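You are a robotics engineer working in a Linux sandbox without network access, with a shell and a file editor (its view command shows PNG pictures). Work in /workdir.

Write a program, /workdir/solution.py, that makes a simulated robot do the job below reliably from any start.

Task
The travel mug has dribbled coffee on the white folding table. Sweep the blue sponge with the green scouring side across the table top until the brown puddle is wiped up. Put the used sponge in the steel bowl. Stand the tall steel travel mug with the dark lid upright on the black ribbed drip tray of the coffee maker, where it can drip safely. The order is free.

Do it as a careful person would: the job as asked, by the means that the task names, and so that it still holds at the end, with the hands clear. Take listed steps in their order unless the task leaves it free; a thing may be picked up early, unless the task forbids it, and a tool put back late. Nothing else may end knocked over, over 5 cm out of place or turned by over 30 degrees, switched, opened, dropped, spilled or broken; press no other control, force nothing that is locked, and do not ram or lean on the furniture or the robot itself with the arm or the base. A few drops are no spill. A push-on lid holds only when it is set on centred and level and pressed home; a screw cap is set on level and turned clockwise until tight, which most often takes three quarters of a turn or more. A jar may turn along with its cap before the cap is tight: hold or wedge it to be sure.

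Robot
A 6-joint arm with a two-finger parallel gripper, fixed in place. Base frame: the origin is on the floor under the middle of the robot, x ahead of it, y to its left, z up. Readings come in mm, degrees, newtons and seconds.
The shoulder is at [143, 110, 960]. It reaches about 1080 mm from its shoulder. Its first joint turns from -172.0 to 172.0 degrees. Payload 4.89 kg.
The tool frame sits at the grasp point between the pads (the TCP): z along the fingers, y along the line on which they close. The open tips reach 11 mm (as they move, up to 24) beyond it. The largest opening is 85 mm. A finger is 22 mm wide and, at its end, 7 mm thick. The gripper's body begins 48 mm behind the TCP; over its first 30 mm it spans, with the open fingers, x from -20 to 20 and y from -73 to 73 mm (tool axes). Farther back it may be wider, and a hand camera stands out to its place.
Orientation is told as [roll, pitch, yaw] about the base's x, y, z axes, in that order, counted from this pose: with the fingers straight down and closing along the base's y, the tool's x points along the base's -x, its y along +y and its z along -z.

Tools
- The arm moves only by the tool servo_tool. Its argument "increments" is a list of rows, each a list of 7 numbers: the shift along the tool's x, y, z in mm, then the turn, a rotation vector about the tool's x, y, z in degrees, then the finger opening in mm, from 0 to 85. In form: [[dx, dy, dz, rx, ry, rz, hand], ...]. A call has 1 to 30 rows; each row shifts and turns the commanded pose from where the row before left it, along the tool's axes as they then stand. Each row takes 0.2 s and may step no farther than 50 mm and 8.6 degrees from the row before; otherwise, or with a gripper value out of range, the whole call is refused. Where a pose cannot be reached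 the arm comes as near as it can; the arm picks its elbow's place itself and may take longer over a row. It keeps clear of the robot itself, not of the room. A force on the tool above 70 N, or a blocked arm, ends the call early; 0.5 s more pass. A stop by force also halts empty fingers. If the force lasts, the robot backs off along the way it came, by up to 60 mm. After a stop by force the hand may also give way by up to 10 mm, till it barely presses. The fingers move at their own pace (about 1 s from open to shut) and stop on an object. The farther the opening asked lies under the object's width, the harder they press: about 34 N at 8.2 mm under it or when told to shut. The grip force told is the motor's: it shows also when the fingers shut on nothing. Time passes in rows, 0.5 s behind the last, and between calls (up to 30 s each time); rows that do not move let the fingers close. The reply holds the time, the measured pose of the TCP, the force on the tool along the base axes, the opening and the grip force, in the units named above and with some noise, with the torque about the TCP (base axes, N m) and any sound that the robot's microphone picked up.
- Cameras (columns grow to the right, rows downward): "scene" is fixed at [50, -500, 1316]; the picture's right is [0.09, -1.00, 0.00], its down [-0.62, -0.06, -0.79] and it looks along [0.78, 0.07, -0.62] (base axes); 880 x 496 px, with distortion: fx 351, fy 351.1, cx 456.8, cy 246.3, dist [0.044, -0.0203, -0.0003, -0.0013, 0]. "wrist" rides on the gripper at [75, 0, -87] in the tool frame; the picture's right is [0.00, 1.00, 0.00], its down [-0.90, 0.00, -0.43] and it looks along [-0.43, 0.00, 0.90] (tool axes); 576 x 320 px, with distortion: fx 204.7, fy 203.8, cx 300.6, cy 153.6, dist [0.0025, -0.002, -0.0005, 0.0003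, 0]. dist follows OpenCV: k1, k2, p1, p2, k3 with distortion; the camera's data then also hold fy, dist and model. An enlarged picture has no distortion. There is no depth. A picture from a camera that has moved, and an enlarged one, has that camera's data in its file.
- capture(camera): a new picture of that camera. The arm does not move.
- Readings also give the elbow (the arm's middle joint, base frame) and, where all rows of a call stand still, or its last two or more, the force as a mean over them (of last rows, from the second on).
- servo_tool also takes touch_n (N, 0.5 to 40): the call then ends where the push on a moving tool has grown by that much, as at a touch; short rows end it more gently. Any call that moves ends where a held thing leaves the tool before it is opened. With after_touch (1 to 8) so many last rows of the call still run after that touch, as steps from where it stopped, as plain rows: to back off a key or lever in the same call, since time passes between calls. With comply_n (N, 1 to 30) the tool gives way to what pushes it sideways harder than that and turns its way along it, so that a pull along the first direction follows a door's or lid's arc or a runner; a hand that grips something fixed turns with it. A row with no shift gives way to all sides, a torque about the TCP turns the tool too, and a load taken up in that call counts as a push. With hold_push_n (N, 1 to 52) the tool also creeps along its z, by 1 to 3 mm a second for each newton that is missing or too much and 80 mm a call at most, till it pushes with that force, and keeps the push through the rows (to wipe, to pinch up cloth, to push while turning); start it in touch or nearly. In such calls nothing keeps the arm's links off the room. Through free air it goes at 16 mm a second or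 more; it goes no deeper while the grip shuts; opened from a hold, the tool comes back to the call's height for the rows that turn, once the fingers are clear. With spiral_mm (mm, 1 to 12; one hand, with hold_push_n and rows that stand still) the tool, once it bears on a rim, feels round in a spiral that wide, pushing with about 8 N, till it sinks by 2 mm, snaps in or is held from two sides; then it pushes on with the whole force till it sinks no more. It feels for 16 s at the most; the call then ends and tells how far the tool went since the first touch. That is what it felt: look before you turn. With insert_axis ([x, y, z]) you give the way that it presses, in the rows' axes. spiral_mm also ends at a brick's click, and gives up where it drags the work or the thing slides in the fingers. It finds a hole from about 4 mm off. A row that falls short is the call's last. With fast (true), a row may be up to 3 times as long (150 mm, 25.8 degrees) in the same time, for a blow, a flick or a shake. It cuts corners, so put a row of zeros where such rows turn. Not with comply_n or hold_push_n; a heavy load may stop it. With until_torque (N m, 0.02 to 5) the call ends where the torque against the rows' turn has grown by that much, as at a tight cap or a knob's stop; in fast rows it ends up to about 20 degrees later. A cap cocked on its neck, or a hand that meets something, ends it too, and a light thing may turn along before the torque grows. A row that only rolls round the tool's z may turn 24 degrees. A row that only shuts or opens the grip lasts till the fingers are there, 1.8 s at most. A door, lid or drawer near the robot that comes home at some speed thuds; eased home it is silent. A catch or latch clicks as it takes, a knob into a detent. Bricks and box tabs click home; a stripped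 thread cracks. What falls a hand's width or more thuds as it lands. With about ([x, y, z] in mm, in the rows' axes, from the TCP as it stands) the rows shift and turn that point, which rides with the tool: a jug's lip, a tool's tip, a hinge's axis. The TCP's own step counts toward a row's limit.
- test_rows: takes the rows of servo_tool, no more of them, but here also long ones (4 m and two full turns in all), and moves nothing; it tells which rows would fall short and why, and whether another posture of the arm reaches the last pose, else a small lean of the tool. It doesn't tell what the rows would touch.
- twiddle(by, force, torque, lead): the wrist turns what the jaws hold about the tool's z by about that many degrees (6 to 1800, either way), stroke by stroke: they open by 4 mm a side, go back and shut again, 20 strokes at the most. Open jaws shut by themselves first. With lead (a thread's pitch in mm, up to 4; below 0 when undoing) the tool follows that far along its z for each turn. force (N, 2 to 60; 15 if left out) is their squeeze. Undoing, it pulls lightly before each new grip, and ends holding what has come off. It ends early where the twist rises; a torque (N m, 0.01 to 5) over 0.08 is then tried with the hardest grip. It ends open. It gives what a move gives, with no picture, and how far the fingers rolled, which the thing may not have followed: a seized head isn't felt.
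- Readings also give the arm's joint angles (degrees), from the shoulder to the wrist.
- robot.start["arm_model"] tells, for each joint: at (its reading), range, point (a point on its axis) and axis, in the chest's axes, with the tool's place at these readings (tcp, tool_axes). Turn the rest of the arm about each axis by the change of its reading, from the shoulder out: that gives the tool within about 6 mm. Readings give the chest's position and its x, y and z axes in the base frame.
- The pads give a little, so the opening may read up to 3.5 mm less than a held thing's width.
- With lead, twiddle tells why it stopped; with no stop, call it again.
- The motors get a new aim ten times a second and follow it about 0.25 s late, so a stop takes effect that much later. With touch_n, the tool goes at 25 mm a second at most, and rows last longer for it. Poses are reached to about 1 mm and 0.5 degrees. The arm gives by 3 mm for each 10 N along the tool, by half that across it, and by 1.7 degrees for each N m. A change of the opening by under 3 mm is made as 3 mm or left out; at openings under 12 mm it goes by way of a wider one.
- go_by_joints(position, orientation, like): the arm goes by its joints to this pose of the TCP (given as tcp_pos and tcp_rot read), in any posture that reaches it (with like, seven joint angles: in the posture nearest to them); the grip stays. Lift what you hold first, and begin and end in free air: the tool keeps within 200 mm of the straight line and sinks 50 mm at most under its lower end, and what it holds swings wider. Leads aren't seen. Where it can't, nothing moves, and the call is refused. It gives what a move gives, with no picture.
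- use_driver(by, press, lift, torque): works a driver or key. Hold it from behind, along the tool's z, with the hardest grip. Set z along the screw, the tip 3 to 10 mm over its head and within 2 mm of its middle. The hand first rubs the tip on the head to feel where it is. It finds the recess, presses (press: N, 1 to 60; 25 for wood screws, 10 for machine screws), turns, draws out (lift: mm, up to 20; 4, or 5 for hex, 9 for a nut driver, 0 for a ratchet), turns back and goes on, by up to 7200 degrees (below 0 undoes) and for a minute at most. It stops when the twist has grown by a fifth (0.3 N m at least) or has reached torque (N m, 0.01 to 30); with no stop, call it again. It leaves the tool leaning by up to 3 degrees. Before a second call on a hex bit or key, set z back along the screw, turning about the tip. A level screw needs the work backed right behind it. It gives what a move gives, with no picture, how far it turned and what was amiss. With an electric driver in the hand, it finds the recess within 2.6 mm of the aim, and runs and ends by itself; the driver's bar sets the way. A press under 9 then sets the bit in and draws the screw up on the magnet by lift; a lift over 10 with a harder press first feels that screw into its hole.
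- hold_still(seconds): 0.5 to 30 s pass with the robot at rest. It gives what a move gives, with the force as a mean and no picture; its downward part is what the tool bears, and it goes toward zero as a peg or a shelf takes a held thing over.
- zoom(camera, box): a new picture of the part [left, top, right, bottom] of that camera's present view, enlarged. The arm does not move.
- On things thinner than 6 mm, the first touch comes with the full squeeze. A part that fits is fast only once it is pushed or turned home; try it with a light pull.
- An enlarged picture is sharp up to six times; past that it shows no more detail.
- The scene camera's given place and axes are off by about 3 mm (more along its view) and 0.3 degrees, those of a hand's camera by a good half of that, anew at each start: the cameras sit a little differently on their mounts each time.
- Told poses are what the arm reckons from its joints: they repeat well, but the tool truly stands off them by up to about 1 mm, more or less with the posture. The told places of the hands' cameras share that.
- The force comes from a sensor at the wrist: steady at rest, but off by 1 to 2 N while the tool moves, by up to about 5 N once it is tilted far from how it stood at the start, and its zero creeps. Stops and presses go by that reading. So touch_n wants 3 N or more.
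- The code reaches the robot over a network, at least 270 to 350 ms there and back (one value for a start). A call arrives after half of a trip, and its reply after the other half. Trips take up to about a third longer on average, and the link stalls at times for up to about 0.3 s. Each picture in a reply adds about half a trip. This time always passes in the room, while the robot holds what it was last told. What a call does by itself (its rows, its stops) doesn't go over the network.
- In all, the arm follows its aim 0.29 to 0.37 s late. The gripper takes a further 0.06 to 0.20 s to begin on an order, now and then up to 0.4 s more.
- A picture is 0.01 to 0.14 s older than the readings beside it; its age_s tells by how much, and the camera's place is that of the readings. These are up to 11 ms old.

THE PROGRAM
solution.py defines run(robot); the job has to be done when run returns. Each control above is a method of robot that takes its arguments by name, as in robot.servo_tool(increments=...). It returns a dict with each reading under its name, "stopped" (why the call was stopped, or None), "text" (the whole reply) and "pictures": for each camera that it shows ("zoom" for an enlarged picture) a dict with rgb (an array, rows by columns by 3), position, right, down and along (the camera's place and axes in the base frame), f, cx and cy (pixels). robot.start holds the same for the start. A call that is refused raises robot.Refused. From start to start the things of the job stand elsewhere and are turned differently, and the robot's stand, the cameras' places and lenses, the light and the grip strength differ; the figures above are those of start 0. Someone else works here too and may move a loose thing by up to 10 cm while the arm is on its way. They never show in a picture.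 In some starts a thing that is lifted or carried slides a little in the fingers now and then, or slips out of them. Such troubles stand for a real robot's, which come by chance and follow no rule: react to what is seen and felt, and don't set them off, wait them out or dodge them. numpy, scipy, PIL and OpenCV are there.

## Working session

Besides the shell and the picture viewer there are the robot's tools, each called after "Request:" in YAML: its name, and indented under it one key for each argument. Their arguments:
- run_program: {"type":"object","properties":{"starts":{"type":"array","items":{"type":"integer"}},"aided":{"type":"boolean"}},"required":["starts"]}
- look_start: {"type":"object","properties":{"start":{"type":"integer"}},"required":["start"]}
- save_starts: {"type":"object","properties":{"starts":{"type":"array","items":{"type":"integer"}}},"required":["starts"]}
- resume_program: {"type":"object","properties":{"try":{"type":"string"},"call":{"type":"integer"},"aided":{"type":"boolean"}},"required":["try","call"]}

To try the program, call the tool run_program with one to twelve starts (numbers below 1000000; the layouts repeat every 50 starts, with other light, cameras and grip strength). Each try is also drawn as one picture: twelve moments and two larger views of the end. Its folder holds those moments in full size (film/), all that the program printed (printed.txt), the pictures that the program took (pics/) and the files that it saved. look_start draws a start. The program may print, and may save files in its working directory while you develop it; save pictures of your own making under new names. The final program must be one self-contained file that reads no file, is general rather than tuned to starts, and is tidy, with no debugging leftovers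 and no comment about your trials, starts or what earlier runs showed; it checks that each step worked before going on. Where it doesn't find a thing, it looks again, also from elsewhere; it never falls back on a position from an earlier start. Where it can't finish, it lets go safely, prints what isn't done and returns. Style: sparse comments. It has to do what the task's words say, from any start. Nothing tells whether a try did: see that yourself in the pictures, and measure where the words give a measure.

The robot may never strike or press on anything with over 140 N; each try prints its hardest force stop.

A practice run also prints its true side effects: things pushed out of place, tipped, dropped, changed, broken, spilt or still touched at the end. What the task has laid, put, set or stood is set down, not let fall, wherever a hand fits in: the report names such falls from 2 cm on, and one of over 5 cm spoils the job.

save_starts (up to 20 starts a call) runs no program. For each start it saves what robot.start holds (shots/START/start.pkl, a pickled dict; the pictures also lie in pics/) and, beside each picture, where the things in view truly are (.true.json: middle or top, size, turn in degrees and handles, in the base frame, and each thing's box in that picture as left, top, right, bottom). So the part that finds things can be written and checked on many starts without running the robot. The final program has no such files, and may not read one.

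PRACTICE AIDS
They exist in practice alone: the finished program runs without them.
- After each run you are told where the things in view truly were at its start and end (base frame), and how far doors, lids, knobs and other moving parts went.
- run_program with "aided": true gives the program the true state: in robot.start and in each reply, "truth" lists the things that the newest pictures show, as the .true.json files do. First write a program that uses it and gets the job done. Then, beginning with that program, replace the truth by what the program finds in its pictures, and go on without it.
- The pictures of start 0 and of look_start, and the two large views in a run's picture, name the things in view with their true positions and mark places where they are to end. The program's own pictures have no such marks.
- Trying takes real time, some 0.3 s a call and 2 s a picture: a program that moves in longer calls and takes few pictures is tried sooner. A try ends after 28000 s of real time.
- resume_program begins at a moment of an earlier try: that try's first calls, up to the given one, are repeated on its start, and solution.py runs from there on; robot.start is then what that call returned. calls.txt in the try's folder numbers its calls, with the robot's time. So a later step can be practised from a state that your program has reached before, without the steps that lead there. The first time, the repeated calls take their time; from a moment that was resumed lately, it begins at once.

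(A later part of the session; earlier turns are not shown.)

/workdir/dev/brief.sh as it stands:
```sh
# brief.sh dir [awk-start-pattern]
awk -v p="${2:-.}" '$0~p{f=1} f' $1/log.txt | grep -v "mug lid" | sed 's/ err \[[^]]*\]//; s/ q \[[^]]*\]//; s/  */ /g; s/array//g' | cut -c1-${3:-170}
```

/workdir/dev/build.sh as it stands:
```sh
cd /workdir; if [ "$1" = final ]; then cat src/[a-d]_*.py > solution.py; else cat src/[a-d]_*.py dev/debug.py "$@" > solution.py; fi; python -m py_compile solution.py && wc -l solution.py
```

```bash
cd /workdir; sh dev/brief.sh runs/034_start138 . 150 | cut -c1-150 | head -90; echo ======; sh dev/brief.sh runs/035_start138 . 150 | grep -E "##|find_|>>>|TOUCH" | head -70
```

```text
 ## sponge [685. 391. 756.] rel [-157.2 -458.7 -32.2] 
 ## steel bowl [681. 392. 760.] rel [-153.6 -459.7 -36.6] 0
 ## travel mug [726. -68. 924.] rel [14.5 -0.1 -4.5] 24
 move persist/recover 0 [729.2 -68.2 909.1] err F [-2.8 2.7 -2.4] gap 81.5 19.2 t 301.2 
 move put_down/travel 1 [729.2 -68.2 909.1] F [-2.5 2.9 -2.2] gap 81.5 20.0 t 302.9 
 look 0 put_down [-2.69, 2.84, -2.34] 81.5
 find_held_mug [inf, 20] [] 0.0 s
 ## travel mug [731. -67. 924.] rel [14.1 -0.6 -4.6] 4
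 move recover/put_down 1 [729.3 -67.6 909.3] F [-2. 2.8 -1.3] gap 81.5 19.4 t 306.7 
 ## travel mug [733. -68. 834.] rel [14.6 -0. -4.4] 4
 ## travel mug [734. -68. 803.] rel [15.7 -0.4 -3.9] 0
 move put_down/shift_by 1 [731. -68.4 787.1] F [-2.1 2.5 -1.1] gap 81.5 19.8 t 317.1 TOUCH 
 ## travel mug [734. -68. 800.] rel [13. 0.4 -1.9] 0
 move let_go/set_grip 0 [730.3 -67.6 787.4] err F [-2. 2.5 1.3] gap 85.2 0.1 t 318.9 
 move let_go/shift_by 1 [719.7 -67.8 826.5] F [-1.5 2. -1.2] gap 85.2 0.1 t 321.2 
 move put_down/let_go 1 [629.1 -66.9 869.2] F [-1.9 2.5 0.6] gap 85.2 0.1 t 324.1 
 move sight_tray/travel 1 [ 658.3 -185.5 950.6] F [-1.3 2.8 0.3] gap 85.2 0.1 t 326.5 
 look 1 sight_trayZ [-1.1, 2.87, 0.35] 85.2
 find_tray [([ 820.5, -259.8, 818.6]), -0.37] [0.74, 0.74, 0.65] 1.0 s
 roomiest mug_approach 11.5 z [ 97. -21. -9.] x -12
 move take_mug/travel 1 [579.7 -66.6 948.9] F [-1.4 2.2 1.3] gap 85.2 0.2 t 331.8 
 look 2 mug_stays [-1.23, 2.1, 1.42] 85.2
 find_standing mug_outline [735.3 -67.5 720.7] [0.53, 0.14, 0.14, 0.09] 0.5 s
 roomiest mug_approach 15.6 z [ 92. -38. -9.] x -22
 move take_mug/travel 1 [657.5 -52.8 839.9] F [-2.3 3.5 1.5] gap 85.2 0.0 t 336.6 
 look 3 mug_stays [-2.28, 3.51, 1.51] 85.2
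 find_standing mug_outline [733.9 -67.7 721. ] [0.53, 0.19, 0.14, 0.11] 0.6 s
 roomiest mug_approach 15.9 z [ 92. -38. -9.] x -22
 move stand_mug/take_mug 2 [734. -66.9 839.3] F [-2.2 3.1 1.7] gap 85.2 0.1 t 343.8 
 look 4 mug_stays [-2.17, 3.1, 1.84] 85.2
 find_standing mug_outline [734.5 -67.6 720.5] [0.41, 0.15, 0.14, 0.12] 0.8 s
 move take_mug/narrowest_way 1 [734.6 -67.8 822.5] F [-2.4 3.8 0.7] gap 85.2 0.1 t 348.5 
 move narrowest_way/set_grip 0 [734.5 -67.8 822.6] err F [-2.5 3.5 0.6] gap 78.4 31.5 t 350.6 
 move narrowest_way/set_grip 0 [734.5 -67.8 822.6] err F [-2.5 3.5 0.6] gap 85.2 0.1 t 352.6 
 move take_mug/narrowest_way 1 [734.2 -67.7 822.5] F [-2.5 2.4 1. ] gap 85.2 0.0 t 354.1 
 move narrowest_way/set_grip 0 [733.7 -67.7 822.3] err F [-3.3 2.4 1.1] gap 76.0 24.5 t 356.3 
 move narrowest_way/set_grip 0 [733.7 -67.8 822.3] err F [-2.8 2.2 0.9] gap 85.2 0.1 t 358.2 
 move take_mug/narrowest_way 1 [733.9 -68.4 822.2] F [-2.2 4.4 1.4] gap 85.2 0.1 t 360.2 
 move narrowest_way/set_grip 0 [733.7 -68.3 822.4] err F [-2.9 4.8 2.1] gap 79.0 26.0 t 362.4 
 move narrowest_way/set_grip 0 [733.7 -68.3 822.4] err F [-2.2 4.6 1.9] gap 85.2 0.2 t 364.3 
 move stand_mug/take_mug 2 [734.1 -68.2 772.8] F [-2.9 2.5 0.6] gap 85.2 0.1 t 368.9 
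 move take_mug/set_grip 0 [734. -68.2 772.9] err F [-2.3 2.6 1.2] gap 82.2 18.0 t 371.0 
 ## travel mug [734. -68. 824.] rel [27.1 -0.2 -2.2] 0
 move take_mug/shift_by 1 [733.8 -68.1 796.8] F [-1.9 3.4 -2.2] gap 82.2 17.4 t 373.3 
 look 5 mug_hang [-2.13, 3.25, -2.12] 82.2
 find_held_mug [53.5, -1] [] 0.6 s
 ## travel mug [712. -68. 824.] rel [27.2 -0.2 -2.2] 1
 move stand_mug/travel 1 [711.9 -68.4 796.7] F [-1.5 3.6 -1.4] gap 82.2 18.3 t 377.7 
 look 6 mug_hang [-1.71, 3.4, -1.26] 82.2
 find_held_mug [53.0, 0] [] 0.6 s
 ## travel mug [712. -69. 913.] rel [27.3 -0.3 -1.6] 0
 move persist/stand_mug 1 [711.2 -69.3 885.7] F [-1.7 3.4 -1.8] gap 82.2 17.8 t 382.5 
 look 7 mug_hang [-1.93, 3.35, -1.8] 82.2
 find_held_mug [53.0, 0] [] 0.5 s
 move persist/stand_mug 1 [711.2 -69.3 885.6] F [-1.9 3.5 -1.9] gap 82.2 17.7 t 386.3 
 ## travel mug [ 782. -199. 908.] rel [22.8 0.3 -3.3] 7
 ## travel mug [ 816. -260. 908.] rel [23. 0.2 -3.4] 7
 move persist/stand_mug 1 [ 817.4 -259.8 884.8] F [-3. 4.1 -1.6] gap 81.5 16.9 t 397.2 
 look 8 stand_mug [-2.85, 4.18, -1.5] 81.5
 find_held_mug [58.0, 5] [] 0.6 s
 ## travel mug [ 810. -259. 908.] rel [22.8 -0.5 -2.8] 7
 move stand_mug/shift_by 1 [ 810.8 -259.5 885. ] F [-2.3 3.7 -1.2] gap 81.5 17.0 t 401.3 
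 ## travel mug [ 810. -259. 904.] rel [23.1 -0.3 -2.9] 7
 move stand_mug/shift_by 1 [ 810.9 -259.3 880.7] F [-1. 3.4 1.1] gap 81.5 16.6 t 403.2 TOUCH 
 ## travel mug [ 821. -259. 900.] rel [20.1 -0.4 8.4] 0
 move let_go/set_grip 0 [ 810.9 -259.3 880.7] err F [-1.2 3.3 1.5] gap 85.2 0.1 t 405.2 
 move let_go/shift_by 1 [ 798.8 -259.3 915.8] F [-1.9 3.9 0.8] gap 85.2 0.0 t 407.5 
 move stand_mug/let_go 1 [ 699.5 -258.9 924. ] F [-1.8 2.6 0.5] gap 85.2 0.1 t 410.4 
 look 9 stand_mug [-1.82, 2.62, 0.62] 85.2
 find_standing mug_outline [ 823.6 -259.7 819.8] [0.29] 0.1 s
 move visit/travel 1 [ 545.6 57.3 1090.4] F [-3.1 2. 1.1] gap 85.2 0.1 t 416.1 
>>> True True
======
 ## sponge [685. 391. 756.] rel [ -76.7 -458. 71.2] 
 ## steel bowl [681. 392. 760.] rel [ -73. -459. 66.9] 0
 ## travel mug [762. -73. 803.] rel [-22.2 5.6 145.4] 5
 find_tray [([ 820.1, -258.6, 819. ]), -0.33] [0.74, 0.74, 0.66] 0.9 s
 find_standing mug_outline [760.7 -78. 722.3] [0.38, 0.13, 0.14, 0.12] 0.5 s
 find_standing mug_outline None [0.27, 0.14, 0.12, 0.09] 0.5 s
 find_leaning_mug [763.6 -72.7 722.8] [0.38, 0.21] 0.6 s
 find_standing mug_outline None [0.17, 0.15, 0.15, 0.14] 0.6 s
 find_leaning_mug [763.4 -73.2 723.7] [0.4, 0.23] 0.5 s
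 ## travel mug [766. -79. 803.] rel [-38. 3.5 8.1] 5
 find_standing mug_outline None [0.2, 0.15, 0.13, 0.12] 0.6 s
 find_leaning_mug [766.3 -78.4 724. ] [0.39, 0.24] 0.5 s
 ## travel mug [764. -78. 803.] rel [-23.5 1.6 -0.5] 5
 ## travel mug [764. -80. 803.] rel [26.2 2.6 -3.6] 5
 ## travel mug [766. -79. 812.] rel [10.8 1.1 -1. ] 3
 find_held_mug [67.0, 1] [] 0.5 s
>>> Trouble: the mug has slid in the fingers
 find_held_mug [66.5, 1] [] 0.7 s
 ## travel mug [766. -79. 804.] rel [10.8 1. -1. ] 3
 move put_down/shift_by 1 [766.5 -78.1 793.2] F [-0.8 5.2 -0.9] gap 82.5 18.4 t 384.5 TOUCH 
 ## travel mug [764. -80. 803.] rel [ 9.5 2.8 -2.3] 5
 find_tray [([ 818.6, -259.3, 820.3]), -0.29] [0.75, 0.75, 0.65] 0.9 s
 find_standing mug_outline None [0.28, 0.15, 0.11, 0.11] 0.5 s
 find_leaning_mug [770. -81.3 720.6] [0.36, 0.2] 0.6 s
 find_standing mug_outline None [0.18, 0.17, 0.16, 0.14] 0.5 s
 find_leaning_mug [765.8 -79.7 723.2] [0.42, 0.25] 0.6 s
 find_standing mug_outline None [0.2, 0.13, 0.16, 0.12] 0.9 s
 find_leaning_mug [764.7 -79.7 723.7] [0.37, 0.22] 0.8 s
 ## travel mug [765. -82. 827.] rel [26.8 1.5 -0.5] 4
 find_held_mug [55.0, -3] [] 0.6 s
 ## travel mug [713. -70. 827.] rel [26.6 1.8 0.7] 4
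 find_held_mug [55.5, -4] [] 0.6 s
 ## travel mug [713. -70. 916.] rel [26.5 1.3 0.7] 4
 find_held_mug [54.0, -2] [] 0.7 s
 ## travel mug [712. -71. 914.] rel [26.1 2.1 -0.3] 4
 ## travel mug [ 784. -200. 915.] rel [26.5 1.7 0.1] 4
 ## travel mug [ 817. -261. 915.] rel [26.9 2.1 0.1] 4
 find_held_mug [54.5, -2] [] 0.6 s
 ## travel mug [ 818. -259. 903.] rel [27. 0.6 0.6] 3
 move stand_mug/shift_by 1 [ 815.1 -258.4 876.1] F [-2.7 3.8 -1.1] gap 82.5 19.0 t 474.8 TOUCH 
 ## travel mug [ 818. -257. 900.] rel [24.2 -1.5 1. ] 0
 find_standing mug_outline [ 820.7 -258.1 820. ] [0.28, 0.12] 0.2 s
>>> True True
```

```bash
cd /workdir; cp -r src src_v5; sh dev/build.sh
```

```text
1101 solution.py
```

Request:
run_program:
  starts: [138,72,68,188,127]
  aided: true

```text
start 138: the program ran to its end; ended at 320 s after 175 calls; force stops 0; side effects: none; picture: runs/036_start138/film.png
truly, at the start (base frame, mm): sponge middle [627.0, -126.0, 736.0]; steel bowl middle [681.0, 392.0, 760.0], turned -128.0 degrees; travel mug middle [860.0, 70.0, 806.0], turned 180.0 degrees; coffee maker drip tray top [815.0, -260.0, 820.0], turned -90.0 degrees; coffee maker lid middle [812.0, -260.0, 1128.0], turned to -0.0 degrees (shut 0.0, open 80.0); coffee pod middle [770.0, -355.0, 750.0], turned -106.0 degrees; large cup key middle [915.0, -306.0, 1146.0], slid to -0.0 (shut 0.0, open 2.0); coffee pod middle [770.0, -426.0, 750.0], turned -69.0 degrees; coffee pod middle [770.0, -284.0, 750.0], turned -143.0 degrees; medium cup key middle [915.0, -259.0, 1146.0], slid to -0.0 (shut 0.0, open 2.0); pod coffee maker middle [877.0, -314.0, 971.0], turned -90.0 degrees; small cup key middle [915.0, -212.0, 1146.0], slid to -0.0 (shut 0.0, open 2.0); coffee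 pod middle [770.0, -213.0, 750.0], turned 180.0 degrees; coffee maker water tank middle [938.0, -403.0, 932.0], turned -90.0 degrees
truly, at the end (base frame, mm): sponge middle [682.0, 392.0, 756.0]; steel bowl middle [681.0, 392.0, 760.0], turned -128.0 degrees; travel mug middle [813.0, -258.0, 900.0], turned 179.0 degrees; coffee maker drip tray top [815.0, -260.0, 820.0], turned -90.0 degrees; coffee maker lid middle [812.0, -260.0, 1128.0], turned to -0.0 degrees (shut 0.0, open 80.0); travel mug lid middle [813.0, -258.0, 968.0], turned 179.0 degrees
truly, parts that move: coffee maker lid turns from 0 (shut) to 80 (open) degrees: -0 at the start, -0 to -0 on the way, -0 at the end; large cup key slides from 0 (shut) to 2 (open) mm: -0 at the start, -0 to -0 on the way, -0 at the end; medium cup key slides from 0 (shut) to 2 (open) mm: -0 at the start, -0 to -0 on the way, -0 at the end; small cup key slides from 0 (shut) to 2 (open) mm: -0 at the start, -0 to -0 on the way, -0 at the end; coffee maker power key slides from 0 (shut) to 2 (open) mm: -0 at the start, -0 to -0 on the way, -0 at the end; microwave time dial turns from 0 (shut) to 270 (open) degrees: 0 at the start, 0 to 0 on the way, 0 at the end; pod drawer slides from 0 (shut) to 240 (open) mm: 0 at the start, 0 to 0 on the way, 0 at the end; microwave start key slides from 0 (shut) to 2 (open) mm: -0 at the start, -0 to -0 on the way, -0 at the end
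Trouble: the mug has slid in the fingers
Done.

start 72: the program ran to its end; ended at 243 s after 131 calls; force stops 0; side effects: none; picture: runs/036_start72/film.png
truly, at the start (base frame, mm): sponge middle [330.0, -595.0, 736.0]; steel bowl middle [839.0, -456.0, 760.0], turned 138.0 degrees; travel mug middle [658.0, -559.0, 806.0], turned 135.0 degrees; coffee maker drip tray top [393.0, -760.0, 820.0], turned -135.0 degrees; coffee maker lid middle [391.0, -758.0, 1128.0], turned to -0.0 degrees (shut 0.0, open 80.0); small cup key middle [497.0, -797.0, 1146.0], slid to -0.0 (shut 0.0, open 2.0); pod coffee maker middle [398.0, -842.0, 971.0], turned -135.0 degrees; coffee pod middle [394.0, -695.0, 750.0], turned 135.0 degrees; coffee pod middle [344.0, -745.0, 750.0], turned 172.0 degrees; travel mug lid middle [658.0, -559.0, 874.0], turned 135.0 degrees; coffee pod middle [293.0, -795.0, 750.0], turned -151.0 degrees
truly, at the end (base frame, mm): sponge middle [842.0, -458.0, 756.0]; steel bowl middle [839.0, -456.0, 760.0], turned 138.0 degrees; travel mug middle [394.0, -760.0, 900.0], turned 136.0 degrees; coffee maker drip tray top [393.0, -760.0, 820.0], turned -135.0 degrees; coffee maker lid middle [391.0, -758.0, 1128.0], turned to -0.0 degrees (shut 0.0, open 80.0); travel mug lid middle [394.0, -760.0, 968.0], turned 136.0 degrees
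truly, parts that move: coffee maker lid turns from 0 (shut) to 80 (open) degrees: -0 at the start, -0 to -0 on the way, -0 at the end; small cup key slides from 0 (shut) to 2 (open) mm: -0 at the start, -0 to -0 on the way, -0 at the end; microwave time dial turns from 0 (shut) to 270 (open) degrees: 0 at the start, 0 to 0 on the way, 0 at the end; pod drawer slides from 0 (shut) to 240 (open) mm: 0 at the start, 0 to 0 on the way, 0 at the end; microwave start key slides from 0 (shut) to 2 (open) mm: -0 at the start, -0 to -0 on the way, -0 at the end; microwave stop key slides from 0 (shut) to 2 (open) mm: -0 at the start, -0 to -0 on the way, -0 at the end
Done.

start 68: the program ran to its end; ended at 252 s after 180 calls; force stops 0; side effects: none; picture: runs/036_start68/film.png
truly, at the start (base frame, mm): sponge middle [269.0, -634.0, 736.0]; steel bowl middle [764.0, -439.0, 760.0], turned 88.0 degrees; travel mug middle [622.0, -594.0, 806.0], turned 135.0 degrees; coffee maker drip tray top [357.0, -795.0, 820.0], turned -135.0 degrees; coffee maker lid middle [356.0, -793.0, 1128.0], turned to -0.0 degrees (shut 0.0, open 80.0)
truly, at the end (base frame, mm): sponge middle [766.0, -442.0, 754.0]; steel bowl middle [764.0, -439.0, 760.0], turned 88.0 degrees; travel mug middle [358.0, -797.0, 900.0], turned 136.0 degrees; coffee maker drip tray top [357.0, -795.0, 820.0], turned -135.0 degrees; coffee maker lid middle [356.0, -793.0, 1128.0], turned to -0.0 degrees (shut 0.0, open 80.0); travel mug lid middle [358.0, -797.0, 968.0], turned 136.0 degrees
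truly, parts that move: coffee maker lid turns from 0 (shut) to 80 (open) degrees: -0 at the start, -0 to -0 on the way, -0 at the end; microwave time dial turns from 0 (shut) to 270 (open) degrees: 0 at the start, 0 to 0 on the way, 0 at the end; microwave start key slides from 0 (shut) to 2 (open) mm: -0 at the start, -0 to -0 on the way, -0 at the end; pod drawer slides from 0 (shut) to 240 (open) mm: 0 at the start, 0 to 0 on the way, 0 at the end; microwave stop key slides from 0 (shut) to 2 (open) mm: -0 at the start, -0 to -0 on the way, -0 at the end
Done.

start 188: the program ran to its end; ended at 320 s after 181 calls; force stops 0; side effects: none; picture: runs/036_start188/film.png
truly, at the start (base frame, mm): sponge middle [627.0, -126.0, 736.0]; steel bowl middle [681.0, 392.0, 760.0], turned -128.0 degrees; travel mug middle [860.0, 70.0, 806.0], turned 180.0 degrees; coffee maker drip tray top [815.0, -260.0, 820.0], turned -90.0 degrees; coffee maker lid middle [812.0, -260.0, 1128.0], turned to -0.0 degrees (shut 0.0, open 80.0); large cup key middle [915.0, -306.0, 1146.0], slid to -0.0 (shut 0.0, open 2.0)
truly, at the end (base frame, mm): sponge middle [685.0, 392.0, 756.0]; steel bowl middle [681.0, 392.0, 760.0], turned -128.0 degrees; travel mug middle [818.0, -260.0, 900.0], turned -179.0 degrees; coffee maker drip tray top [815.0, -260.0, 820.0], turned -90.0 degrees; coffee maker lid middle [812.0, -260.0, 1128.0], turned to -0.0 degrees (shut 0.0, open 80.0); travel mug lid middle [818.0, -260.0, 968.0], turned -179.0 degrees
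truly, parts that move: coffee maker lid turns from 0 (shut) to 80 (open) degrees: -0 at the start, -0 to -0 on the way, -0 at the end; large cup key slides from 0 (shut) to 2 (open) mm: -0 at the start, -0 to -0 on the way, -0 at the end; small cup key slides from 0 (shut) to 2 (open) mm: -0 at the start, -0 to -0 on the way, -0 at the end; medium cup key slides from 0 (shut) to 2 (open) mm: -0 at the start, -0 to -0 on the way, -0 at the end; coffee maker power key slides from 0 (shut) to 2 (open) mm: -0 at the start, -0 to -0 on the way, -0 at the end; microwave time dial turns from 0 (shut) to 270 (open) degrees: 0 at the start, 0 to 0 on the way, 0 at the end; pod drawer slides from 0 (shut) to 240 (open) mm: 0 at the start, 0 to 0 on the way, 0 at the end; microwave start key slides from 0 (shut) to 2 (open) mm: -0 at the start, -0 to -0 on the way, -0 at the end
Trouble: the mug has slid in the fingers
Done.

start 127: the program ran to its end; ended at 249 s after 130 calls; force stops 0; side effects: none; picture: runs/036_start127/film.png
truly, at the start (base frame, mm): sponge middle [368.0, -612.0, 736.0]; steel bowl middle [948.0, -371.0, 760.0], turned -117.0 degrees; travel mug middle [693.0, -594.0, 806.0], turned 135.0 degrees; coffee maker drip tray top [428.0, -795.0, 820.0], turned -135.0 degrees
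truly, at the end (base frame, mm): sponge middle [957.0, -382.0, 755.0]; steel bowl middle [949.0, -372.0, 760.0], turned -117.0 degrees; travel mug middle [429.0, -795.0, 900.0], turned 135.0 degrees; coffee maker drip tray top [428.0, -795.0, 820.0], turned -135.0 degrees; coffee maker lid middle [426.0, -793.0, 1128.0], turned to -0.0 degrees (shut 0.0, open 80.0)
truly, parts that move: coffee maker lid turns from 0 (shut) to 80 (open) degrees: -0 at the start, -0 to -0 on the way, -0 at the end; small cup key slides from 0 (shut) to 2 (open) mm: -0 at the start, -0 to -0 on the way, -0 at the end; pod drawer slides from 0 (shut) to 240 (open) mm: 0 at the start, 0 to 0 on the way, 0 at the end; microwave start key slides from 0 (shut) to 2 (open) mm: -0 at the start, -0 to -0 on the way, -0 at the end; microwave time dial turns from 0 (shut) to 270 (open) degrees: 0 at the start, 0 to 0 on the way, 0 at the end; microwave stop key slides from 0 (shut) to 2 (open) mm: -0 at the start, -0 to -0 on the way, -0 at the end; medium cup key slides from 0 (shut) to 2 (open) mm: -0 at the start, -0 to -0 on the way, -0 at the end; large cup key slides from 0 (shut) to 2 (open) mm: -0 at the start, -0 to -0 on the way, -0 at the end
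Done.
```

```bash
cd /workdir; for d in runs/036_*; do echo == $d; grep -E "find_held|>>>|find_leaning|find_stains" $d/log.txt | sed 's/  */ /g' | cut -c1-100 | tr '\n' ';'; echo; grep "mug_outline" $d/log.txt | tail -1; done; sh dev/brief.sh runs/036_start68 . 140 | grep -E "look|find_" | head -60
```

```text
== runs/036_start127
 find_stains ('pts', 7206, array([ 613.4, -327.1, 723.1])) [] 0.0 s; find_stains [] [] 0.0 s; find_stains [] [] 0.0 s; find_held_mug [54.0, -1] [] 0.5 s; find_held_mug [53.5, -1] [] 0.6 s; find_held_mug [54.0, 0] [] 0.5 s; find_held_mug [54.5, -2] [] 0.5 s;>>> Done.;
    find_standing mug_outline [ 426.7 -791.   822. ] [0.31, 0.13] 0.2 s
== runs/036_start138
 find_stains ('pts', 7645, array([615. , 201.4, 722.8])) [] 0.0 s; find_stains [] [] 0.0 s; find_stains [] [] 0.0 s; find_held_mug [77.5, -1] [] 0.5 s;>>> Trouble: the mug has slid in the fingers; find_held_mug [78.0, -2] [] 0.4 s; find_held_mug [53.5, 0] [] 0.4 s; find_held_mug [54.0, -1] [] 0.5 s; find_held_mug [54.0, -1] [] 0.3 s; find_held_mug [53.5, -1] [] 0.6 s;>>> Done.;
    find_standing mug_outline [ 816.1 -258.6  820. ] [0.3] 0.1 s
== runs/036_start188
 find_stains ('pts', 7378, array([614.8, 201.4, 721.4])) [] 0.0 s; find_stains [] [] 0.0 s; find_stains [] [] 0.0 s; find_held_mug [53.5, -1] [] 0.6 s; find_held_mug [81.5, -9] [] 0.5 s;>>> Trouble: the mug has slid in the fingers; find_held_mug [81.5, -9] [] 0.5 s; find_held_mug [53.0, -1] [] 0.6 s; find_held_mug [54.5, -2] [] 0.6 s; find_held_mug [53.5, -1] [] 0.4 s; find_held_mug [54.5, -2] [] 0.6 s;>>> Done.;
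    find_standing mug_outline [ 827.6 -256.6  818.8] [0.24, 0.13] 0.3 s
== runs/036_start68
 find_stains ('pts', 7297, array([ 543. , -332. , 724.2])) [] 0.0 s; find_stains [] [] 0.0 s; find_stains [] [] 0.0 s; find_held_mug [54.5, -2] [] 0.4 s; find_held_mug [54.0, 0] [] 0.6 s; find_held_mug [54.0, 0] [] 0.5 s; find_held_mug [54.5, -2] [] 0.6 s;>>> Done.;
    find_standing mug_outline [ 356.3 -793.5  822.8] [0.29, 0.11] 0.3 s
== runs/036_start72
 find_stains ('pts', 7798, array([ 580.1, -293. , 721. ])) [] 0.0 s; find_stains [] [] 0.0 s; find_stains [] [] 0.0 s; find_held_mug [53.5, 0] [] 0.4 s; find_held_mug [54.5, -2] [] 0.5 s; find_held_mug [53.5, 0] [] 0.5 s; find_held_mug [53.5, 0] [] 0.5 s;>>> Done.;
    find_standing mug_outline [ 395.1 -760.9  819.2] [0.32, 0.15] 0.3 s
 look 0 face_puddle [0.01, 0.62, -0.09] 85.2
 find_puddle None [] 0.0 s
 look 1 face_puddle [-0.22, 0.35, -0.07] 85.2
 find_puddle None [] 0.0 s
 look 2 face_puddle [0.2, 0.13, -0.18] 85.2
 find_puddle ('pts', 1643, ([ 542.1, -328.3, 718.6])) [] 0.0 s
 look 3 survey [0.55, -0.26, 0.13] 85.2
 look 4 survey [0.56, 0.35, -0.3] 85.2
 look 5 survey [0.68, 0.09, 0.23] 85.2
 find_puddle ('pts', 1590, ([ 538.5, -327.5, 724.2])) [] 0.0 s
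 find_sponge [([ 268.5, -631.3, 722.7]), 177.22, [90, 60, 32]] [0.88, 0.88, 0.78] 0.2 s
 find_standing bowl_outline [ 761.6 -437.4 721.9] [0.6, 0.21, 0.2, 0.18] 2.2 s
 find_standing mug_outline [ 621.2 -593.4 726.4] [0.62, 0.22, 0.2, 0.17] 2.5 s
 look 6 surveyZ [0.67, 0.11, 0.22] 85.2
 find_tray [([ 358.9, -794.5, 821.6]), -45.59] [0.73, 0.73, 0.68] 0.7 s
 look 7 take_sponge [0.27, 0.04, -0.27] 85.2
 find_sponge [([ 269.1, -633.9, 722.7]), 175.7, [90, 60, 32]] [0.93, 0.93, 0.79] 0.3 s
 look 8 inspect [0.07, -0.1, -0.22] 43.6
 find_standing bowl_outline [ 763. -442.3 721.7] [0.48, 0.15, 0.14, 0.11] 0.2 s
 look 9 inspectZ [0.09, -0.11, -0.2] 43.6
 find_stains ('pts', 7297, ([ 543. , -332. , 724.2])) [] 0.0 s
 look 10 inspect [0.35, 0.02, -0.64] 43.2
 find_standing bowl_outline [ 763.1 -442.2 721.7] [0.47, 0.17, 0.17, 0.14] 0.4 s
 look 11 inspectZ [0.37, 0.02, -0.67] 43.2
 find_stains [] [] 0.0 s
 look 12 inspect [0.85, -0.12, -0.29] 43.2
 find_standing bowl_outline [ 762.8 -442.6 721.1] [0.48, 0.18, 0.16, 0.09] 0.4 s
 look 13 inspectZ [0.87, -0.12, -0.28] 43.2
 find_stains [] [] 0.0 s
 look 14 bowl_stays [0.46, 0.12, -0.48] 43.2
 find_standing bowl_outline [ 765.3 -438.9 724.6] [0.41, 0.15, 0.13, 0.14] 0.5 s
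 look 15 bowl_stays [0.21, 0.71, -0.42] 43.2
 find_standing bowl_outline [ 765.3 -439.5 722.5] [0.48, 0.14, 0.15, 0.16] 0.5 s
 look 16 sponge_in_bowl [0.76, -0.21, -0.22] 85.2
 find_standing bowl_outline [ 767.8 -443. 723.3] [0.41, 0.16, 0.14, 0.12] 0.4 s
 look 17 sight_trayZ [1.11, 0.57, -0.2] 85.2
 find_tray [([ 360. , -799. , 821.8]), -44.95] [0.74, 0.74, 0.66] 1.0 s
 look 18 mug_stays [0.69, -0.32, 0.55] 85.2
 find_standing mug_outline [ 622.8 -593.1 729.3] [0.53, 0.17, 0.13, 0.12] 0.4 s
 look 19 mug_stays [0.78, 0.54, 0.35] 85.2
 find_standing mug_outline [ 622.2 -592.7 728.2] [0.52, 0.2, 0.17, 0.14] 0.7 s
 look 20 mug_stays [0.32, 1.11, 0.02] 85.2
 find_standing mug_outline [ 622.8 -593.7 727.5] [0.48, 0.2, 0.15, 0.14] 0.8 s
 look 21 mug_hang [0.2, 0.63, -2.79] 81.6
 find_held_mug [54.5, -2] [] 0.4 s
 look 22 mug_hang [0.92, 0.67, -2.38] 81.6
 find_held_mug [54.0, 0] [] 0.6 s
 look 23 mug_hang [0.64, 0.65, -2.63] 81.6
 find_held_mug [54.0, 0] [] 0.5 s
 look 24 stand_mug [0.8, 0.68, -2.21] 81.6
 find_held_mug [54.5, -2] [] 0.6 s
 look 25 stand_mug [0.62, 0.57, -0.08] 85.2
 find_standing mug_outline [ 356.3 -793.5 822.8] [0.29, 0.11] 0.3 s
```

View /workdir/runs/036_start138/film.png

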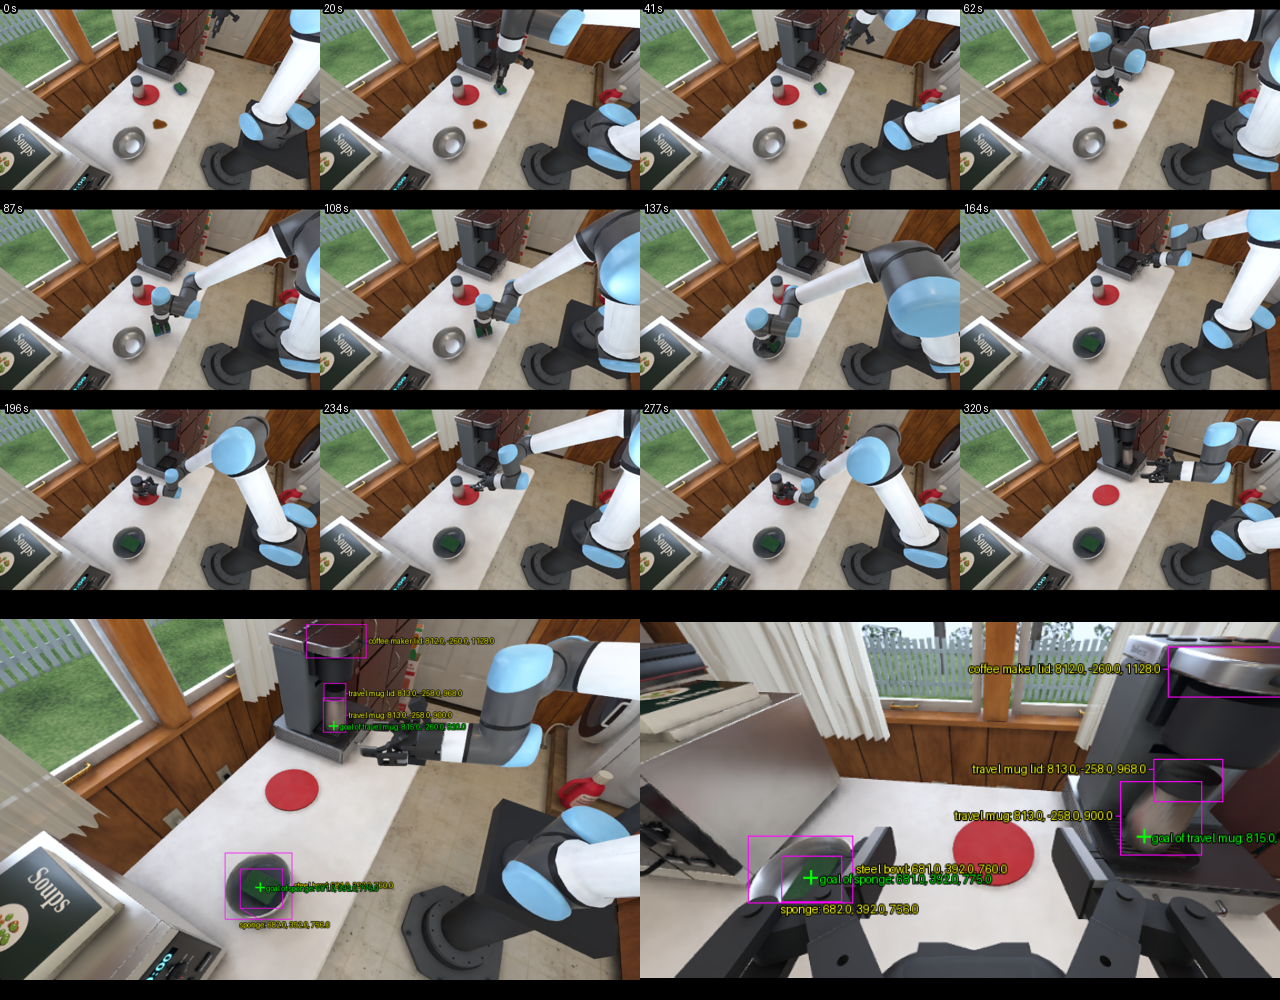

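Request:
run_program:
  starts: [69,70,74,76,182,185]
  aided: true

```text
start 69: the program ran to its end; ended at 241 s after 130 calls; force stops 0; side effects: none; picture: runs/037_start69/film.png
truly, at the start (base frame, mm): sponge middle [421.0, -525.0, 736.0]; steel bowl middle [898.0, -403.0, 760.0], turned -134.0 degrees; travel mug middle [658.0, -559.0, 806.0], turned 135.0 degrees; coffee maker drip tray top [393.0, -760.0, 820.0], turned -135.0 degrees; coffee maker lid middle [391.0, -758.0, 1128.0], turned to -0.0 degrees (shut 0.0, open 80.0); coffee pod middle [394.0, -695.0, 750.0], turned 135.0 degrees; pod coffee maker middle [398.0, -842.0, 971.0], turned -135.0 degrees; travel mug lid middle [658.0, -559.0, 874.0], turned 135.0 degrees; coffee pod middle [344.0, -745.0, 750.0], turned 172.0 degrees
truly, at the end (base frame, mm): sponge middle [905.0, -411.0, 754.0]; steel bowl middle [899.0, -404.0, 760.0], turned -134.0 degrees; travel mug middle [395.0, -764.0, 900.0], turned 134.0 degrees; coffee maker drip tray top [393.0, -760.0, 820.0], turned -135.0 degrees; coffee maker lid middle [391.0, -758.0, 1128.0], turned to -0.0 degrees (shut 0.0, open 80.0); travel mug lid middle [395.0, -764.0, 968.0], turned 134.0 degrees
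truly, parts that move: coffee maker lid turns from 0 (shut) to 80 (open) degrees: -0 at the start, -0 to -0 on the way, -0 at the end; microwave time dial turns from 0 (shut) to 270 (open) degrees: 0 at the start, 0 to 0 on the way, 0 at the end; pod drawer slides from 0 (shut) to 240 (open) mm: 0 at the start, 0 to 0 on the way, 0 at the end
Done.

start 70: the program ran to its end; ended at 260 s after 142 calls; force stops 0; side effects: none; picture: runs/037_start70/film.png
truly, at the start (base frame, mm): sponge middle [522.0, -516.0, 736.0]; steel bowl middle [918.0, -390.0, 760.0], turned -29.0 degrees; travel mug middle [728.0, -559.0, 806.0], turned 135.0 degrees; coffee maker drip tray top [463.0, -760.0, 820.0], turned -135.0 degrees; microwave time dial middle [969.0, -37.0, 892.0], turned to 0.0 degrees (shut 0.0, open 270.0)
truly, at the end (base frame, mm): sponge middle [923.0, -397.0, 755.0]; steel bowl middle [918.0, -391.0, 760.0], turned -29.0 degrees; travel mug middle [465.0, -758.0, 900.0], turned 135.0 degrees; coffee maker drip tray top [463.0, -760.0, 820.0], turned -135.0 degrees; coffee maker lid middle [462.0, -758.0, 1128.0], turned to -0.0 degrees (shut 0.0, open 80.0); travel mug lid middle [465.0, -758.0, 968.0], turned 135.0 degrees
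truly, parts that move: microwave time dial turns from 0 (shut) to 270 (open) degrees: 0 at the start, 0 to 0 on the way, 0 at the end; coffee maker lid turns from 0 (shut) to 80 (open) degrees: -0 at the start, -0 to -0 on the way, -0 at the end; pod drawer slides from 0 (shut) to 240 (open) mm: 0 at the start, 0 to 0 on the way, 0 at the end; microwave start key slides from 0 (shut) to 2 (open) mm: -0 at the start, -0 to -0 on the way, -0 at the end
Done.

start 74: the program ran to its end; ended at 296 s after 166 calls; force stops 0; side effects: sponge tipped; picture: runs/037_start74/film.png
truly, at the start (base frame, mm): sponge middle [387.0, -506.0, 736.0]; steel bowl middle [950.0, -309.0, 760.0], turned 30.0 degrees; travel mug middle [728.0, -559.0, 806.0], turned 135.0 degrees; coffee maker drip tray top [463.0, -760.0, 820.0], turned -135.0 degrees; travel mug lid middle [728.0, -559.0, 874.0], turned 135.0 degrees; coffee maker lid middle [462.0, -758.0, 1128.0], turned to -0.0 degrees (shut 0.0, open 80.0)
truly, at the end (base frame, mm): sponge middle [955.0, -316.0, 754.0]; steel bowl middle [950.0, -310.0, 760.0], turned 30.0 degrees; travel mug middle [465.0, -759.0, 900.0], turned 134.0 degrees; coffee maker drip tray top [463.0, -760.0, 820.0], turned -135.0 degrees; coffee maker lid middle [462.0, -758.0, 1128.0], turned to -0.0 degrees (shut 0.0, open 80.0); travel mug lid middle [465.0, -759.0, 968.0], turned 134.0 degrees
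truly, parts that move: coffee maker lid turns from 0 (shut) to 80 (open) degrees: -0 at the start, -0 to -0 on the way, -0 at the end; small cup key slides from 0 (shut) to 2 (open) mm: -0 at the start, -0 to -0 on the way, -0 at the end; medium cup key slides from 0 (shut) to 2 (open) mm: -0 at the start, -0 to -0 on the way, -0 at the end; pod drawer slides from 0 (shut) to 240 (open) mm: 0 at the start, 0 to 0 on the way, 0 at the end; microwave time dial turns from 0 (shut) to 270 (open) degrees: 0 at the start, 0 to 0 on the way, 0 at the end; microwave start key slides from 0 (shut) to 2 (open) mm: -0 at the start, -0 to -0 on the way, -0 at the end; microwave stop key slides from 0 (shut) to 2 (open) mm: -0 at the start, -0 to -0 on the way, -0 at the end; large cup key slides from 0 (shut) to 2 (open) mm: -0 at the start, -0 to -0 on the way, -0 at the end
Trouble: the sponge does not show in the bowl
Done.

start 76: the program ran to its end; ended at 245 s after 131 calls; force stops 0; side effects: none; picture: runs/037_start76/film.png
truly, at the start (base frame, mm): sponge middle [394.0, -500.0, 736.0]; steel bowl middle [923.0, -397.0, 760.0], turned -140.0 degrees; travel mug middle [728.0, -559.0, 806.0], turned 135.0 degrees; coffee maker drip tray top [464.0, -760.0, 820.0], turned -135.0 degrees; coffee maker lid middle [462.0, -758.0, 1128.0], turned to -0.0 degrees (shut 0.0, open 80.0)
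truly, at the end (base frame, mm): sponge middle [930.0, -406.0, 754.0]; steel bowl middle [923.0, -397.0, 760.0], turned -140.0 degrees; travel mug middle [466.0, -758.0, 900.0], turned 135.0 degrees; coffee maker drip tray top [464.0, -760.0, 820.0], turned -135.0 degrees; coffee maker lid middle [462.0, -758.0, 1128.0], turned to -0.0 degrees (shut 0.0, open 80.0); travel mug lid middle [466.0, -758.0, 968.0], turned 135.0 degrees
truly, parts that move: coffee maker lid turns from 0 (shut) to 80 (open) degrees: -0 at the start, -0 to -0 on the way, -0 at the end; small cup key slides from 0 (shut) to 2 (open) mm: -0 at the start, -0 to -0 on the way, -0 at the end; medium cup key slides from 0 (shut) to 2 (open) mm: -0 at the start, -0 to -0 on the way, -0 at the end; pod drawer slides from 0 (shut) to 240 (open) mm: 0 at the start, 0 to 0 on the way, 0 at the end; large cup key slides from 0 (shut) to 2 (open) mm: -0 at the start, -0 to -0 on the way, -0 at the end; coffee maker power key slides from 0 (shut) to 2 (open) mm: -0 at the start, -0 to -0 on the way, -0 at the end
Done.

start 182: the program ran to its end; ended at 250 s after 180 calls; force stops 0; side effects: none; picture: runs/037_start182/film.png
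truly, at the start (base frame, mm): sponge middle [309.0, -414.0, 736.0]; steel bowl middle [816.0, -303.0, 760.0], turned -121.0 degrees; travel mug middle [622.0, -594.0, 806.0], turned 135.0 degrees; coffee maker drip tray top [357.0, -795.0, 820.0], turned -135.0 degrees; coffee maker lid middle [356.0, -793.0, 1128.0], turned to -0.0 degrees (shut 0.0, open 80.0); small cup key middle [462.0, -832.0, 1146.0], slid to -0.0 (shut 0.0, open 2.0)
truly, at the end (base frame, mm): sponge middle [818.0, -306.0, 754.0]; steel bowl middle [816.0, -303.0, 760.0], turned -121.0 degrees; travel mug middle [359.0, -794.0, 900.0], turned 136.0 degrees; coffee maker drip tray top [357.0, -795.0, 820.0], turned -135.0 degrees; coffee maker lid middle [356.0, -793.0, 1128.0], turned to -0.0 degrees (shut 0.0, open 80.0); travel mug lid middle [359.0, -794.0, 968.0], turned 136.0 degrees
truly, parts that move: coffee maker lid turns from 0 (shut) to 80 (open) degrees: -0 at the start, -0 to -0 on the way, -0 at the end; small cup key slides from 0 (shut) to 2 (open) mm: -0 at the start, -0 to -0 on the way, -0 at the end; microwave time dial turns from 0 (shut) to 270 (open) degrees: 0 at the start, 0 to 0 on the way, 0 at the end; microwave start key slides from 0 (shut) to 2 (open) mm: -0 at the start, -0 to -0 on the way, -0 at the end; microwave stop key slides from 0 (shut) to 2 (open) mm: -0 at the start, -0 to -0 on the way, -0 at the end; microwave door turns from 0 (shut) to 95 (open) degrees: 0 at the start, 0 to 0 on the way, 0 at the end; pod drawer slides from 0 (shut) to 240 (open) mm: 0 at the start, 0 to 0 on the way, 0 at the end
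Done.

start 185: the program ran to its end; ended at 246 s after 130 calls; force stops 0; side effects: none; picture: runs/037_start185/film.png
truly, at the start (base frame, mm): sponge middle [273.0, -564.0, 736.0]; steel bowl middle [837.0, -342.0, 760.0], turned 116.0 degrees; travel mug middle [622.0, -523.0, 806.0], turned 135.0 degrees; coffee maker drip tray top [357.0, -724.0, 820.0], turned -135.0 degrees; coffee maker lid middle [356.0, -723.0, 1128.0], turned to -0.0 degrees (shut 0.0, open 80.0); small cup key middle [462.0, -762.0, 1146.0], slid to -0.0 (shut 0.0, open 2.0); medium cup key middle [428.0, -795.0, 1146.0], slid to -0.0 (shut 0.0, open 2.0); pod coffee maker middle [363.0, -807.0, 971.0], turned -135.0 degrees; large cup key middle [395.0, -828.0, 1146.0], slid to -0.0 (shut 0.0, open 2.0); coffee maker power key middle [506.0, -795.0, 1146.0], slid to -0.0 (shut 0.0, open 2.0); coffee pod middle [358.0, -660.0, 750.0], turned 135.0 degrees; travel mug lid middle [622.0, -523.0, 874.0], turned 135.0 degrees; coffee pod middle [308.0, -710.0, 750.0], turned 172.0 degrees; coffee pod middle [258.0, -760.0, 750.0], turned -151.0 degrees
truly, at the end (base frame, mm): sponge middle [840.0, -346.0, 756.0]; steel bowl middle [838.0, -343.0, 760.0], turned 116.0 degrees; travel mug middle [357.0, -727.0, 900.0], turned 135.0 degrees; coffee maker drip tray top [357.0, -724.0, 820.0], turned -135.0 degrees; coffee maker lid middle [356.0, -723.0, 1128.0], turned to -0.0 degrees (shut 0.0, open 80.0); travel mug lid middle [357.0, -727.0, 968.0], turned 135.0 degrees; small cup key middle [462.0, -762.0, 1146.0], slid to -0.0 (shut 0.0, open 2.0); silicone trivet middle [580.0, -523.0, 723.0], turned 135.0 degrees
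truly, parts that move: coffee maker lid turns from 0 (shut) to 80 (open) degrees: -0 at the start, -0 to -0 on the way, -0 at the end; small cup key slides from 0 (shut) to 2 (open) mm: -0 at the start, -0 to -0 on the way, -0 at the end; medium cup key slides from 0 (shut) to 2 (open) mm: -0 at the start, -0 to -0 on the way, -0 at the end; large cup key slides from 0 (shut) to 2 (open) mm: -0 at the start, -0 to -0 on the way, -0 at the end; coffee maker power key slides from 0 (shut) to 2 (open) mm: -0 at the start, -0 to -0 on the way, -0 at the end; microwave time dial turns from 0 (shut) to 270 (open) degrees: 0 at the start, 0 to 0 on the way, 0 at the end; microwave start key slides from 0 (shut) to 2 (open) mm: -0 at the start, -0 to -0 on the way, -0 at the end; pod drawer slides from 0 (shut) to 240 (open) mm: 0 at the start, 0 to 0 on the way, 0 at the end
Done.
```

```bash
cd /workdir; sh dev/brief.sh runs/037_start74 "look 1[23] inspect" 190 | head -75; cat runs/037_start74/printed.txt
```

```text
 look 12 inspectZ [0.2, -0.4, -1.15] 42.5
 find_stains [] [] 0.0 s
 roomiest bowl_approach 232.0 z [ 12. -13. -98.] x -48
 ## sponge [ 890. -242. 887.] rel [ 0.4 -0.4 25.3] 
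 move stow_sponge/travel 1 [ 886.5 -238.7 911.8] F [-0.2 -0.2 -1. ] gap 42.5 5.2 t 109.5 
 look 13 bowl_stays [-0.27, -0.21, -0.89] 42.5
 find_standing bowl_outline [ 950.2 -310.6 722.7] [0.42, 0.2, 0.18, 0.13] 0.4 s
 roomiest bowl_approach 231.4 z [ 12. -13. -98.] x -48
 ## sponge [ 946. -304. 848.] rel [ 0.9 -0.6 25. ] 
 move stow_sponge/travel 1 [ 942.1 -300.5 872.5] F [ 0.1 0. -0.5] gap 42.5 6.0 t 114.1 
 look 14 bowl_stays [0.25, -0.24, -0.67] 42.5
 find_standing bowl_outline [ 950. -309.7 722.4] [0.49, 0.16, 0.15, 0.15] 0.3 s
 roomiest bowl_approach 232.0 z [ 12. -13. -98.] x -48
 ## sponge [ 955. -314. 769.] rel [ 0.2 -0.7 25.3] 
 move persist/stow_sponge 2 [ 951.4 -311.2 793.9] F [ 0.2 -0.7 -0.5] gap 42.5 6.1 t 118.9 
 ## sponge [ 957. -317. 750.] rel [ 0.6 0.1 21.4] 
 move persist/stow_sponge 1 [ 954.2 -313.9 771. ] F [-0.6 0.1 0.9] gap 42.8 6.0 t 122.0 TOUCH 
 ## sponge [ 956. -316. 754.] rel [ 0.2 0.1 16.4] 
 move stow_sponge/set_grip 0 [ 954.1 -313.8 770.1] err F [ 0.3 0. -1.2] gap 67.5 0.1 t 124.1 
 ## sponge [ 937. -312. 830.] rel [-2.4 11.1 42. ] 
 move persist/stow_sponge 1 [ 941.8 -300.8 871.8] F [ 0.6 0.2 -1.4] gap 67.5 0.0 t 126.4 
 ## sponge [ 873. -257. 875.] rel [-2.1 22. 37.7] 
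 move persist/stow_sponge 1 [ 886.3 -238.9 912.5] F [ 0.3 -0.6 -0.6] gap 85.2 0.1 t 128.9 
 ## sponge [ 876. -254. 878.] rel [-1.8 17.8 34.7] 
 look 15 sponge_in_bowl [0.45, -0.69, -0.62] 85.2
 find_standing bowl_outline [ 950.6 -311.4 722.6] [0.43, 0.17, 0.18, 0.13] 0.3 s
>>> Trouble: the sponge does not show in the bowl
 move persist/recover 0 [ 886.3 -238.8 912.5] err F [ 0.4 -0.7 -0.8] gap 85.2 0.1 t 132.3 
 ## sponge [ 873. -257. 875.] rel [-2.1 22.1 37.7] 
 move let_go/set_grip 0 [ 886.3 -238.8 912.5] err F [ 0.6 -0.8 -0.4] gap 85.2 0.2 t 134.0 
 ## sponge [ 863. -242. 975.] rel [-2.1 20.2 36.1] 
 move recover/let_go 1 [ 875.1 -225.3 1010.9] F [ 0. -0.5 -1.2] gap 85.2 0.1 t 136.9 
 roomiest bowl_approach 214.7 z [ 12. -13. -98.] x -48
 ## sponge [ 875. -257. 877.] rel [-2. 20.4 36.7] 
 move stow_sponge/travel 1 [ 887.3 -240.1 913.5] F [-0.1 0. 0. ] gap 85.2 0.0 t 139.0 
 look 16 sponge_in_bowl [0.0, -0.17, -0.08] 85.2
 find_standing bowl_outline [ 950.9 -311.4 722.9] [0.42, 0.17, 0.15, 0.14] 0.4 s
 ## sponge [ 659. -318. 736.] rel [-143.6 137.6 365.2] 
 move visit/travel 1 [ 441.1 -326.9 1090.1] F [ 0.2 -0.5 -0.3] gap 85.2 0.0 t 147.2 
 look 17 survey [0.23, -0.41, -0.39] 85.2
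 find_sponge [([ 660.4, -320.4, 720.4]), 105.86, [90, 60, 32]] [0.88, 0.88, 0.81] 0.2 s
 roomiest sponge_grasp 133.7 z [ 0. -0. -100.] x 106
 move take_sponge/travel 1 [ 660.5 -320.6 823.7] F [-0.2 -0.1 -0.6] gap 85.2 0.1 t 152.5 
 look 18 take_sponge [-0.09, -0.2, -0.76] 85.2
 find_sponge [([ 657.5, -318.1, 720.4]), 106.46, [90, 60, 32]] [0.87, 0.87, 0.73] 0.2 s
 roomiest sponge_grasp 136.8 z [ 0. -0. -100.] x 106
 move take_sponge/travel 1 [ 657.6 -317.7 823.4] F [ 0.3 -0.4 -0.4] gap 76.5 0.1 t 156.2 
 move stow_sponge/take_sponge 1 [ 657.2 -318. 753. ] F [ 0.3 0.5 -0.4] gap 76.5 0.0 t 160.3 
 move take_sponge/set_grip 0 [ 657.9 -318.3 755.4] err F [-0.1 0.4 3.4] gap 42.8 7.1 t 163.5 
 ## sponge [ 658. -318. 798.] rel [-0.8 0.2 24.9] 
 move stow_sponge/take_sponge 1 [ 657.5 -317.4 822.9] F [ 0.2 -0.4 -1.3] gap 42.5 5.9 t 165.6 
 roomiest bowl_approach 231.2 z [ 12. -13. -98.] x -48
 ## sponge [ 890. -242. 889.] rel [-2.1 -1.1 24.4] 
 move stow_sponge/travel 1 [ 887.7 -241.1 913.4] F [ 0. -0.4 -1.4] gap 42.5 5.7 t 172.4 
 look 19 bowl_stays [-0.06, -0.44, -1.17] 42.5
 find_standing bowl_outline [ 950.7 -311.7 722.7] [0.42, 0.18, 0.16, 0.17] 0.4 s
 roomiest bowl_approach 231.0 z [ 12. -13. -98.] x -48
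 ## sponge [ 945. -304. 847.] rel [-1.9 -0.5 25.1] 
 move stow_sponge/travel 1 [ 942.9 -302.5 872. ] F [ 0.3 -1. -0.9] gap 42.5 5.9 t 177.1 
 look 20 bowl_stays [0.26, -0.72, -0.91] 42.5
 find_standing bowl_outline [ 950.8 -310.6 722.2] [0.49, 0.17, 0.12, 0.12] 0.4 s
 roomiest bowl_approach 231.9 z [ 12. -13. -98.] x -48
 ## sponge [ 954. -313. 769.] rel [-1.8 -1. 25. ] 
 move persist/stow_sponge 2 [ 951.5 -311.8 793.9] F [ 0.1 -0.1 -0.8] gap 42.5 5.9 t 182.1 
 ## sponge [ 955. -316. 749.] rel [-2. -0.1 21.7] 
 move persist/stow_sponge 1 [ 953.7 -314.8 770.7] F [ 0.4 -0.5 1.3] gap 42.8 6.3 t 185.1 TOUCH 
 ## sponge [ 955. -316. 754.] rel [-1.4 -0. 15.8] 
 move stow_sponge/set_grip 0 [ 954. -315. 769.8] err F [ 0.6 -0.6 -0.8] gap 67.5 0.0 t 187.4 
 move persist/stow_sponge 1 [ 943.4 -301.7 871.7] F [ 0.3 -0.4 -0.7] gap 67.5 0.1 t 189.7 
 move persist/stow_sponge 1 [ 888.2 -240.2 912.5] F [-0.1 -0.8 -0.8] gap 85.2 0.1 t 192.2 
 look 21 sponge_in_bowl [0.01, -0.81, -0.8] 85.2
 find_standing bowl_outline [ 951. -311.6 723.1] [0.48, 0.14, 0.15, 0.1] 0.4 s
 move posture/travel 1 [ 426. -316.2 1090.8] F [ 0.7 -0.1 -0.4] gap 85.2 0.1 t 200.3 
 move sight_tray/travel 1 [ 403.4 -603.1 950.6] F [-0.4 -0.3 -1.1] gap 85.2 0.0 t 207.2 
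 look 22 sight_trayZ [-0.4, -0.45, -0.95] 85.2
Trouble: the sponge does not show in the bowl
Done.
```

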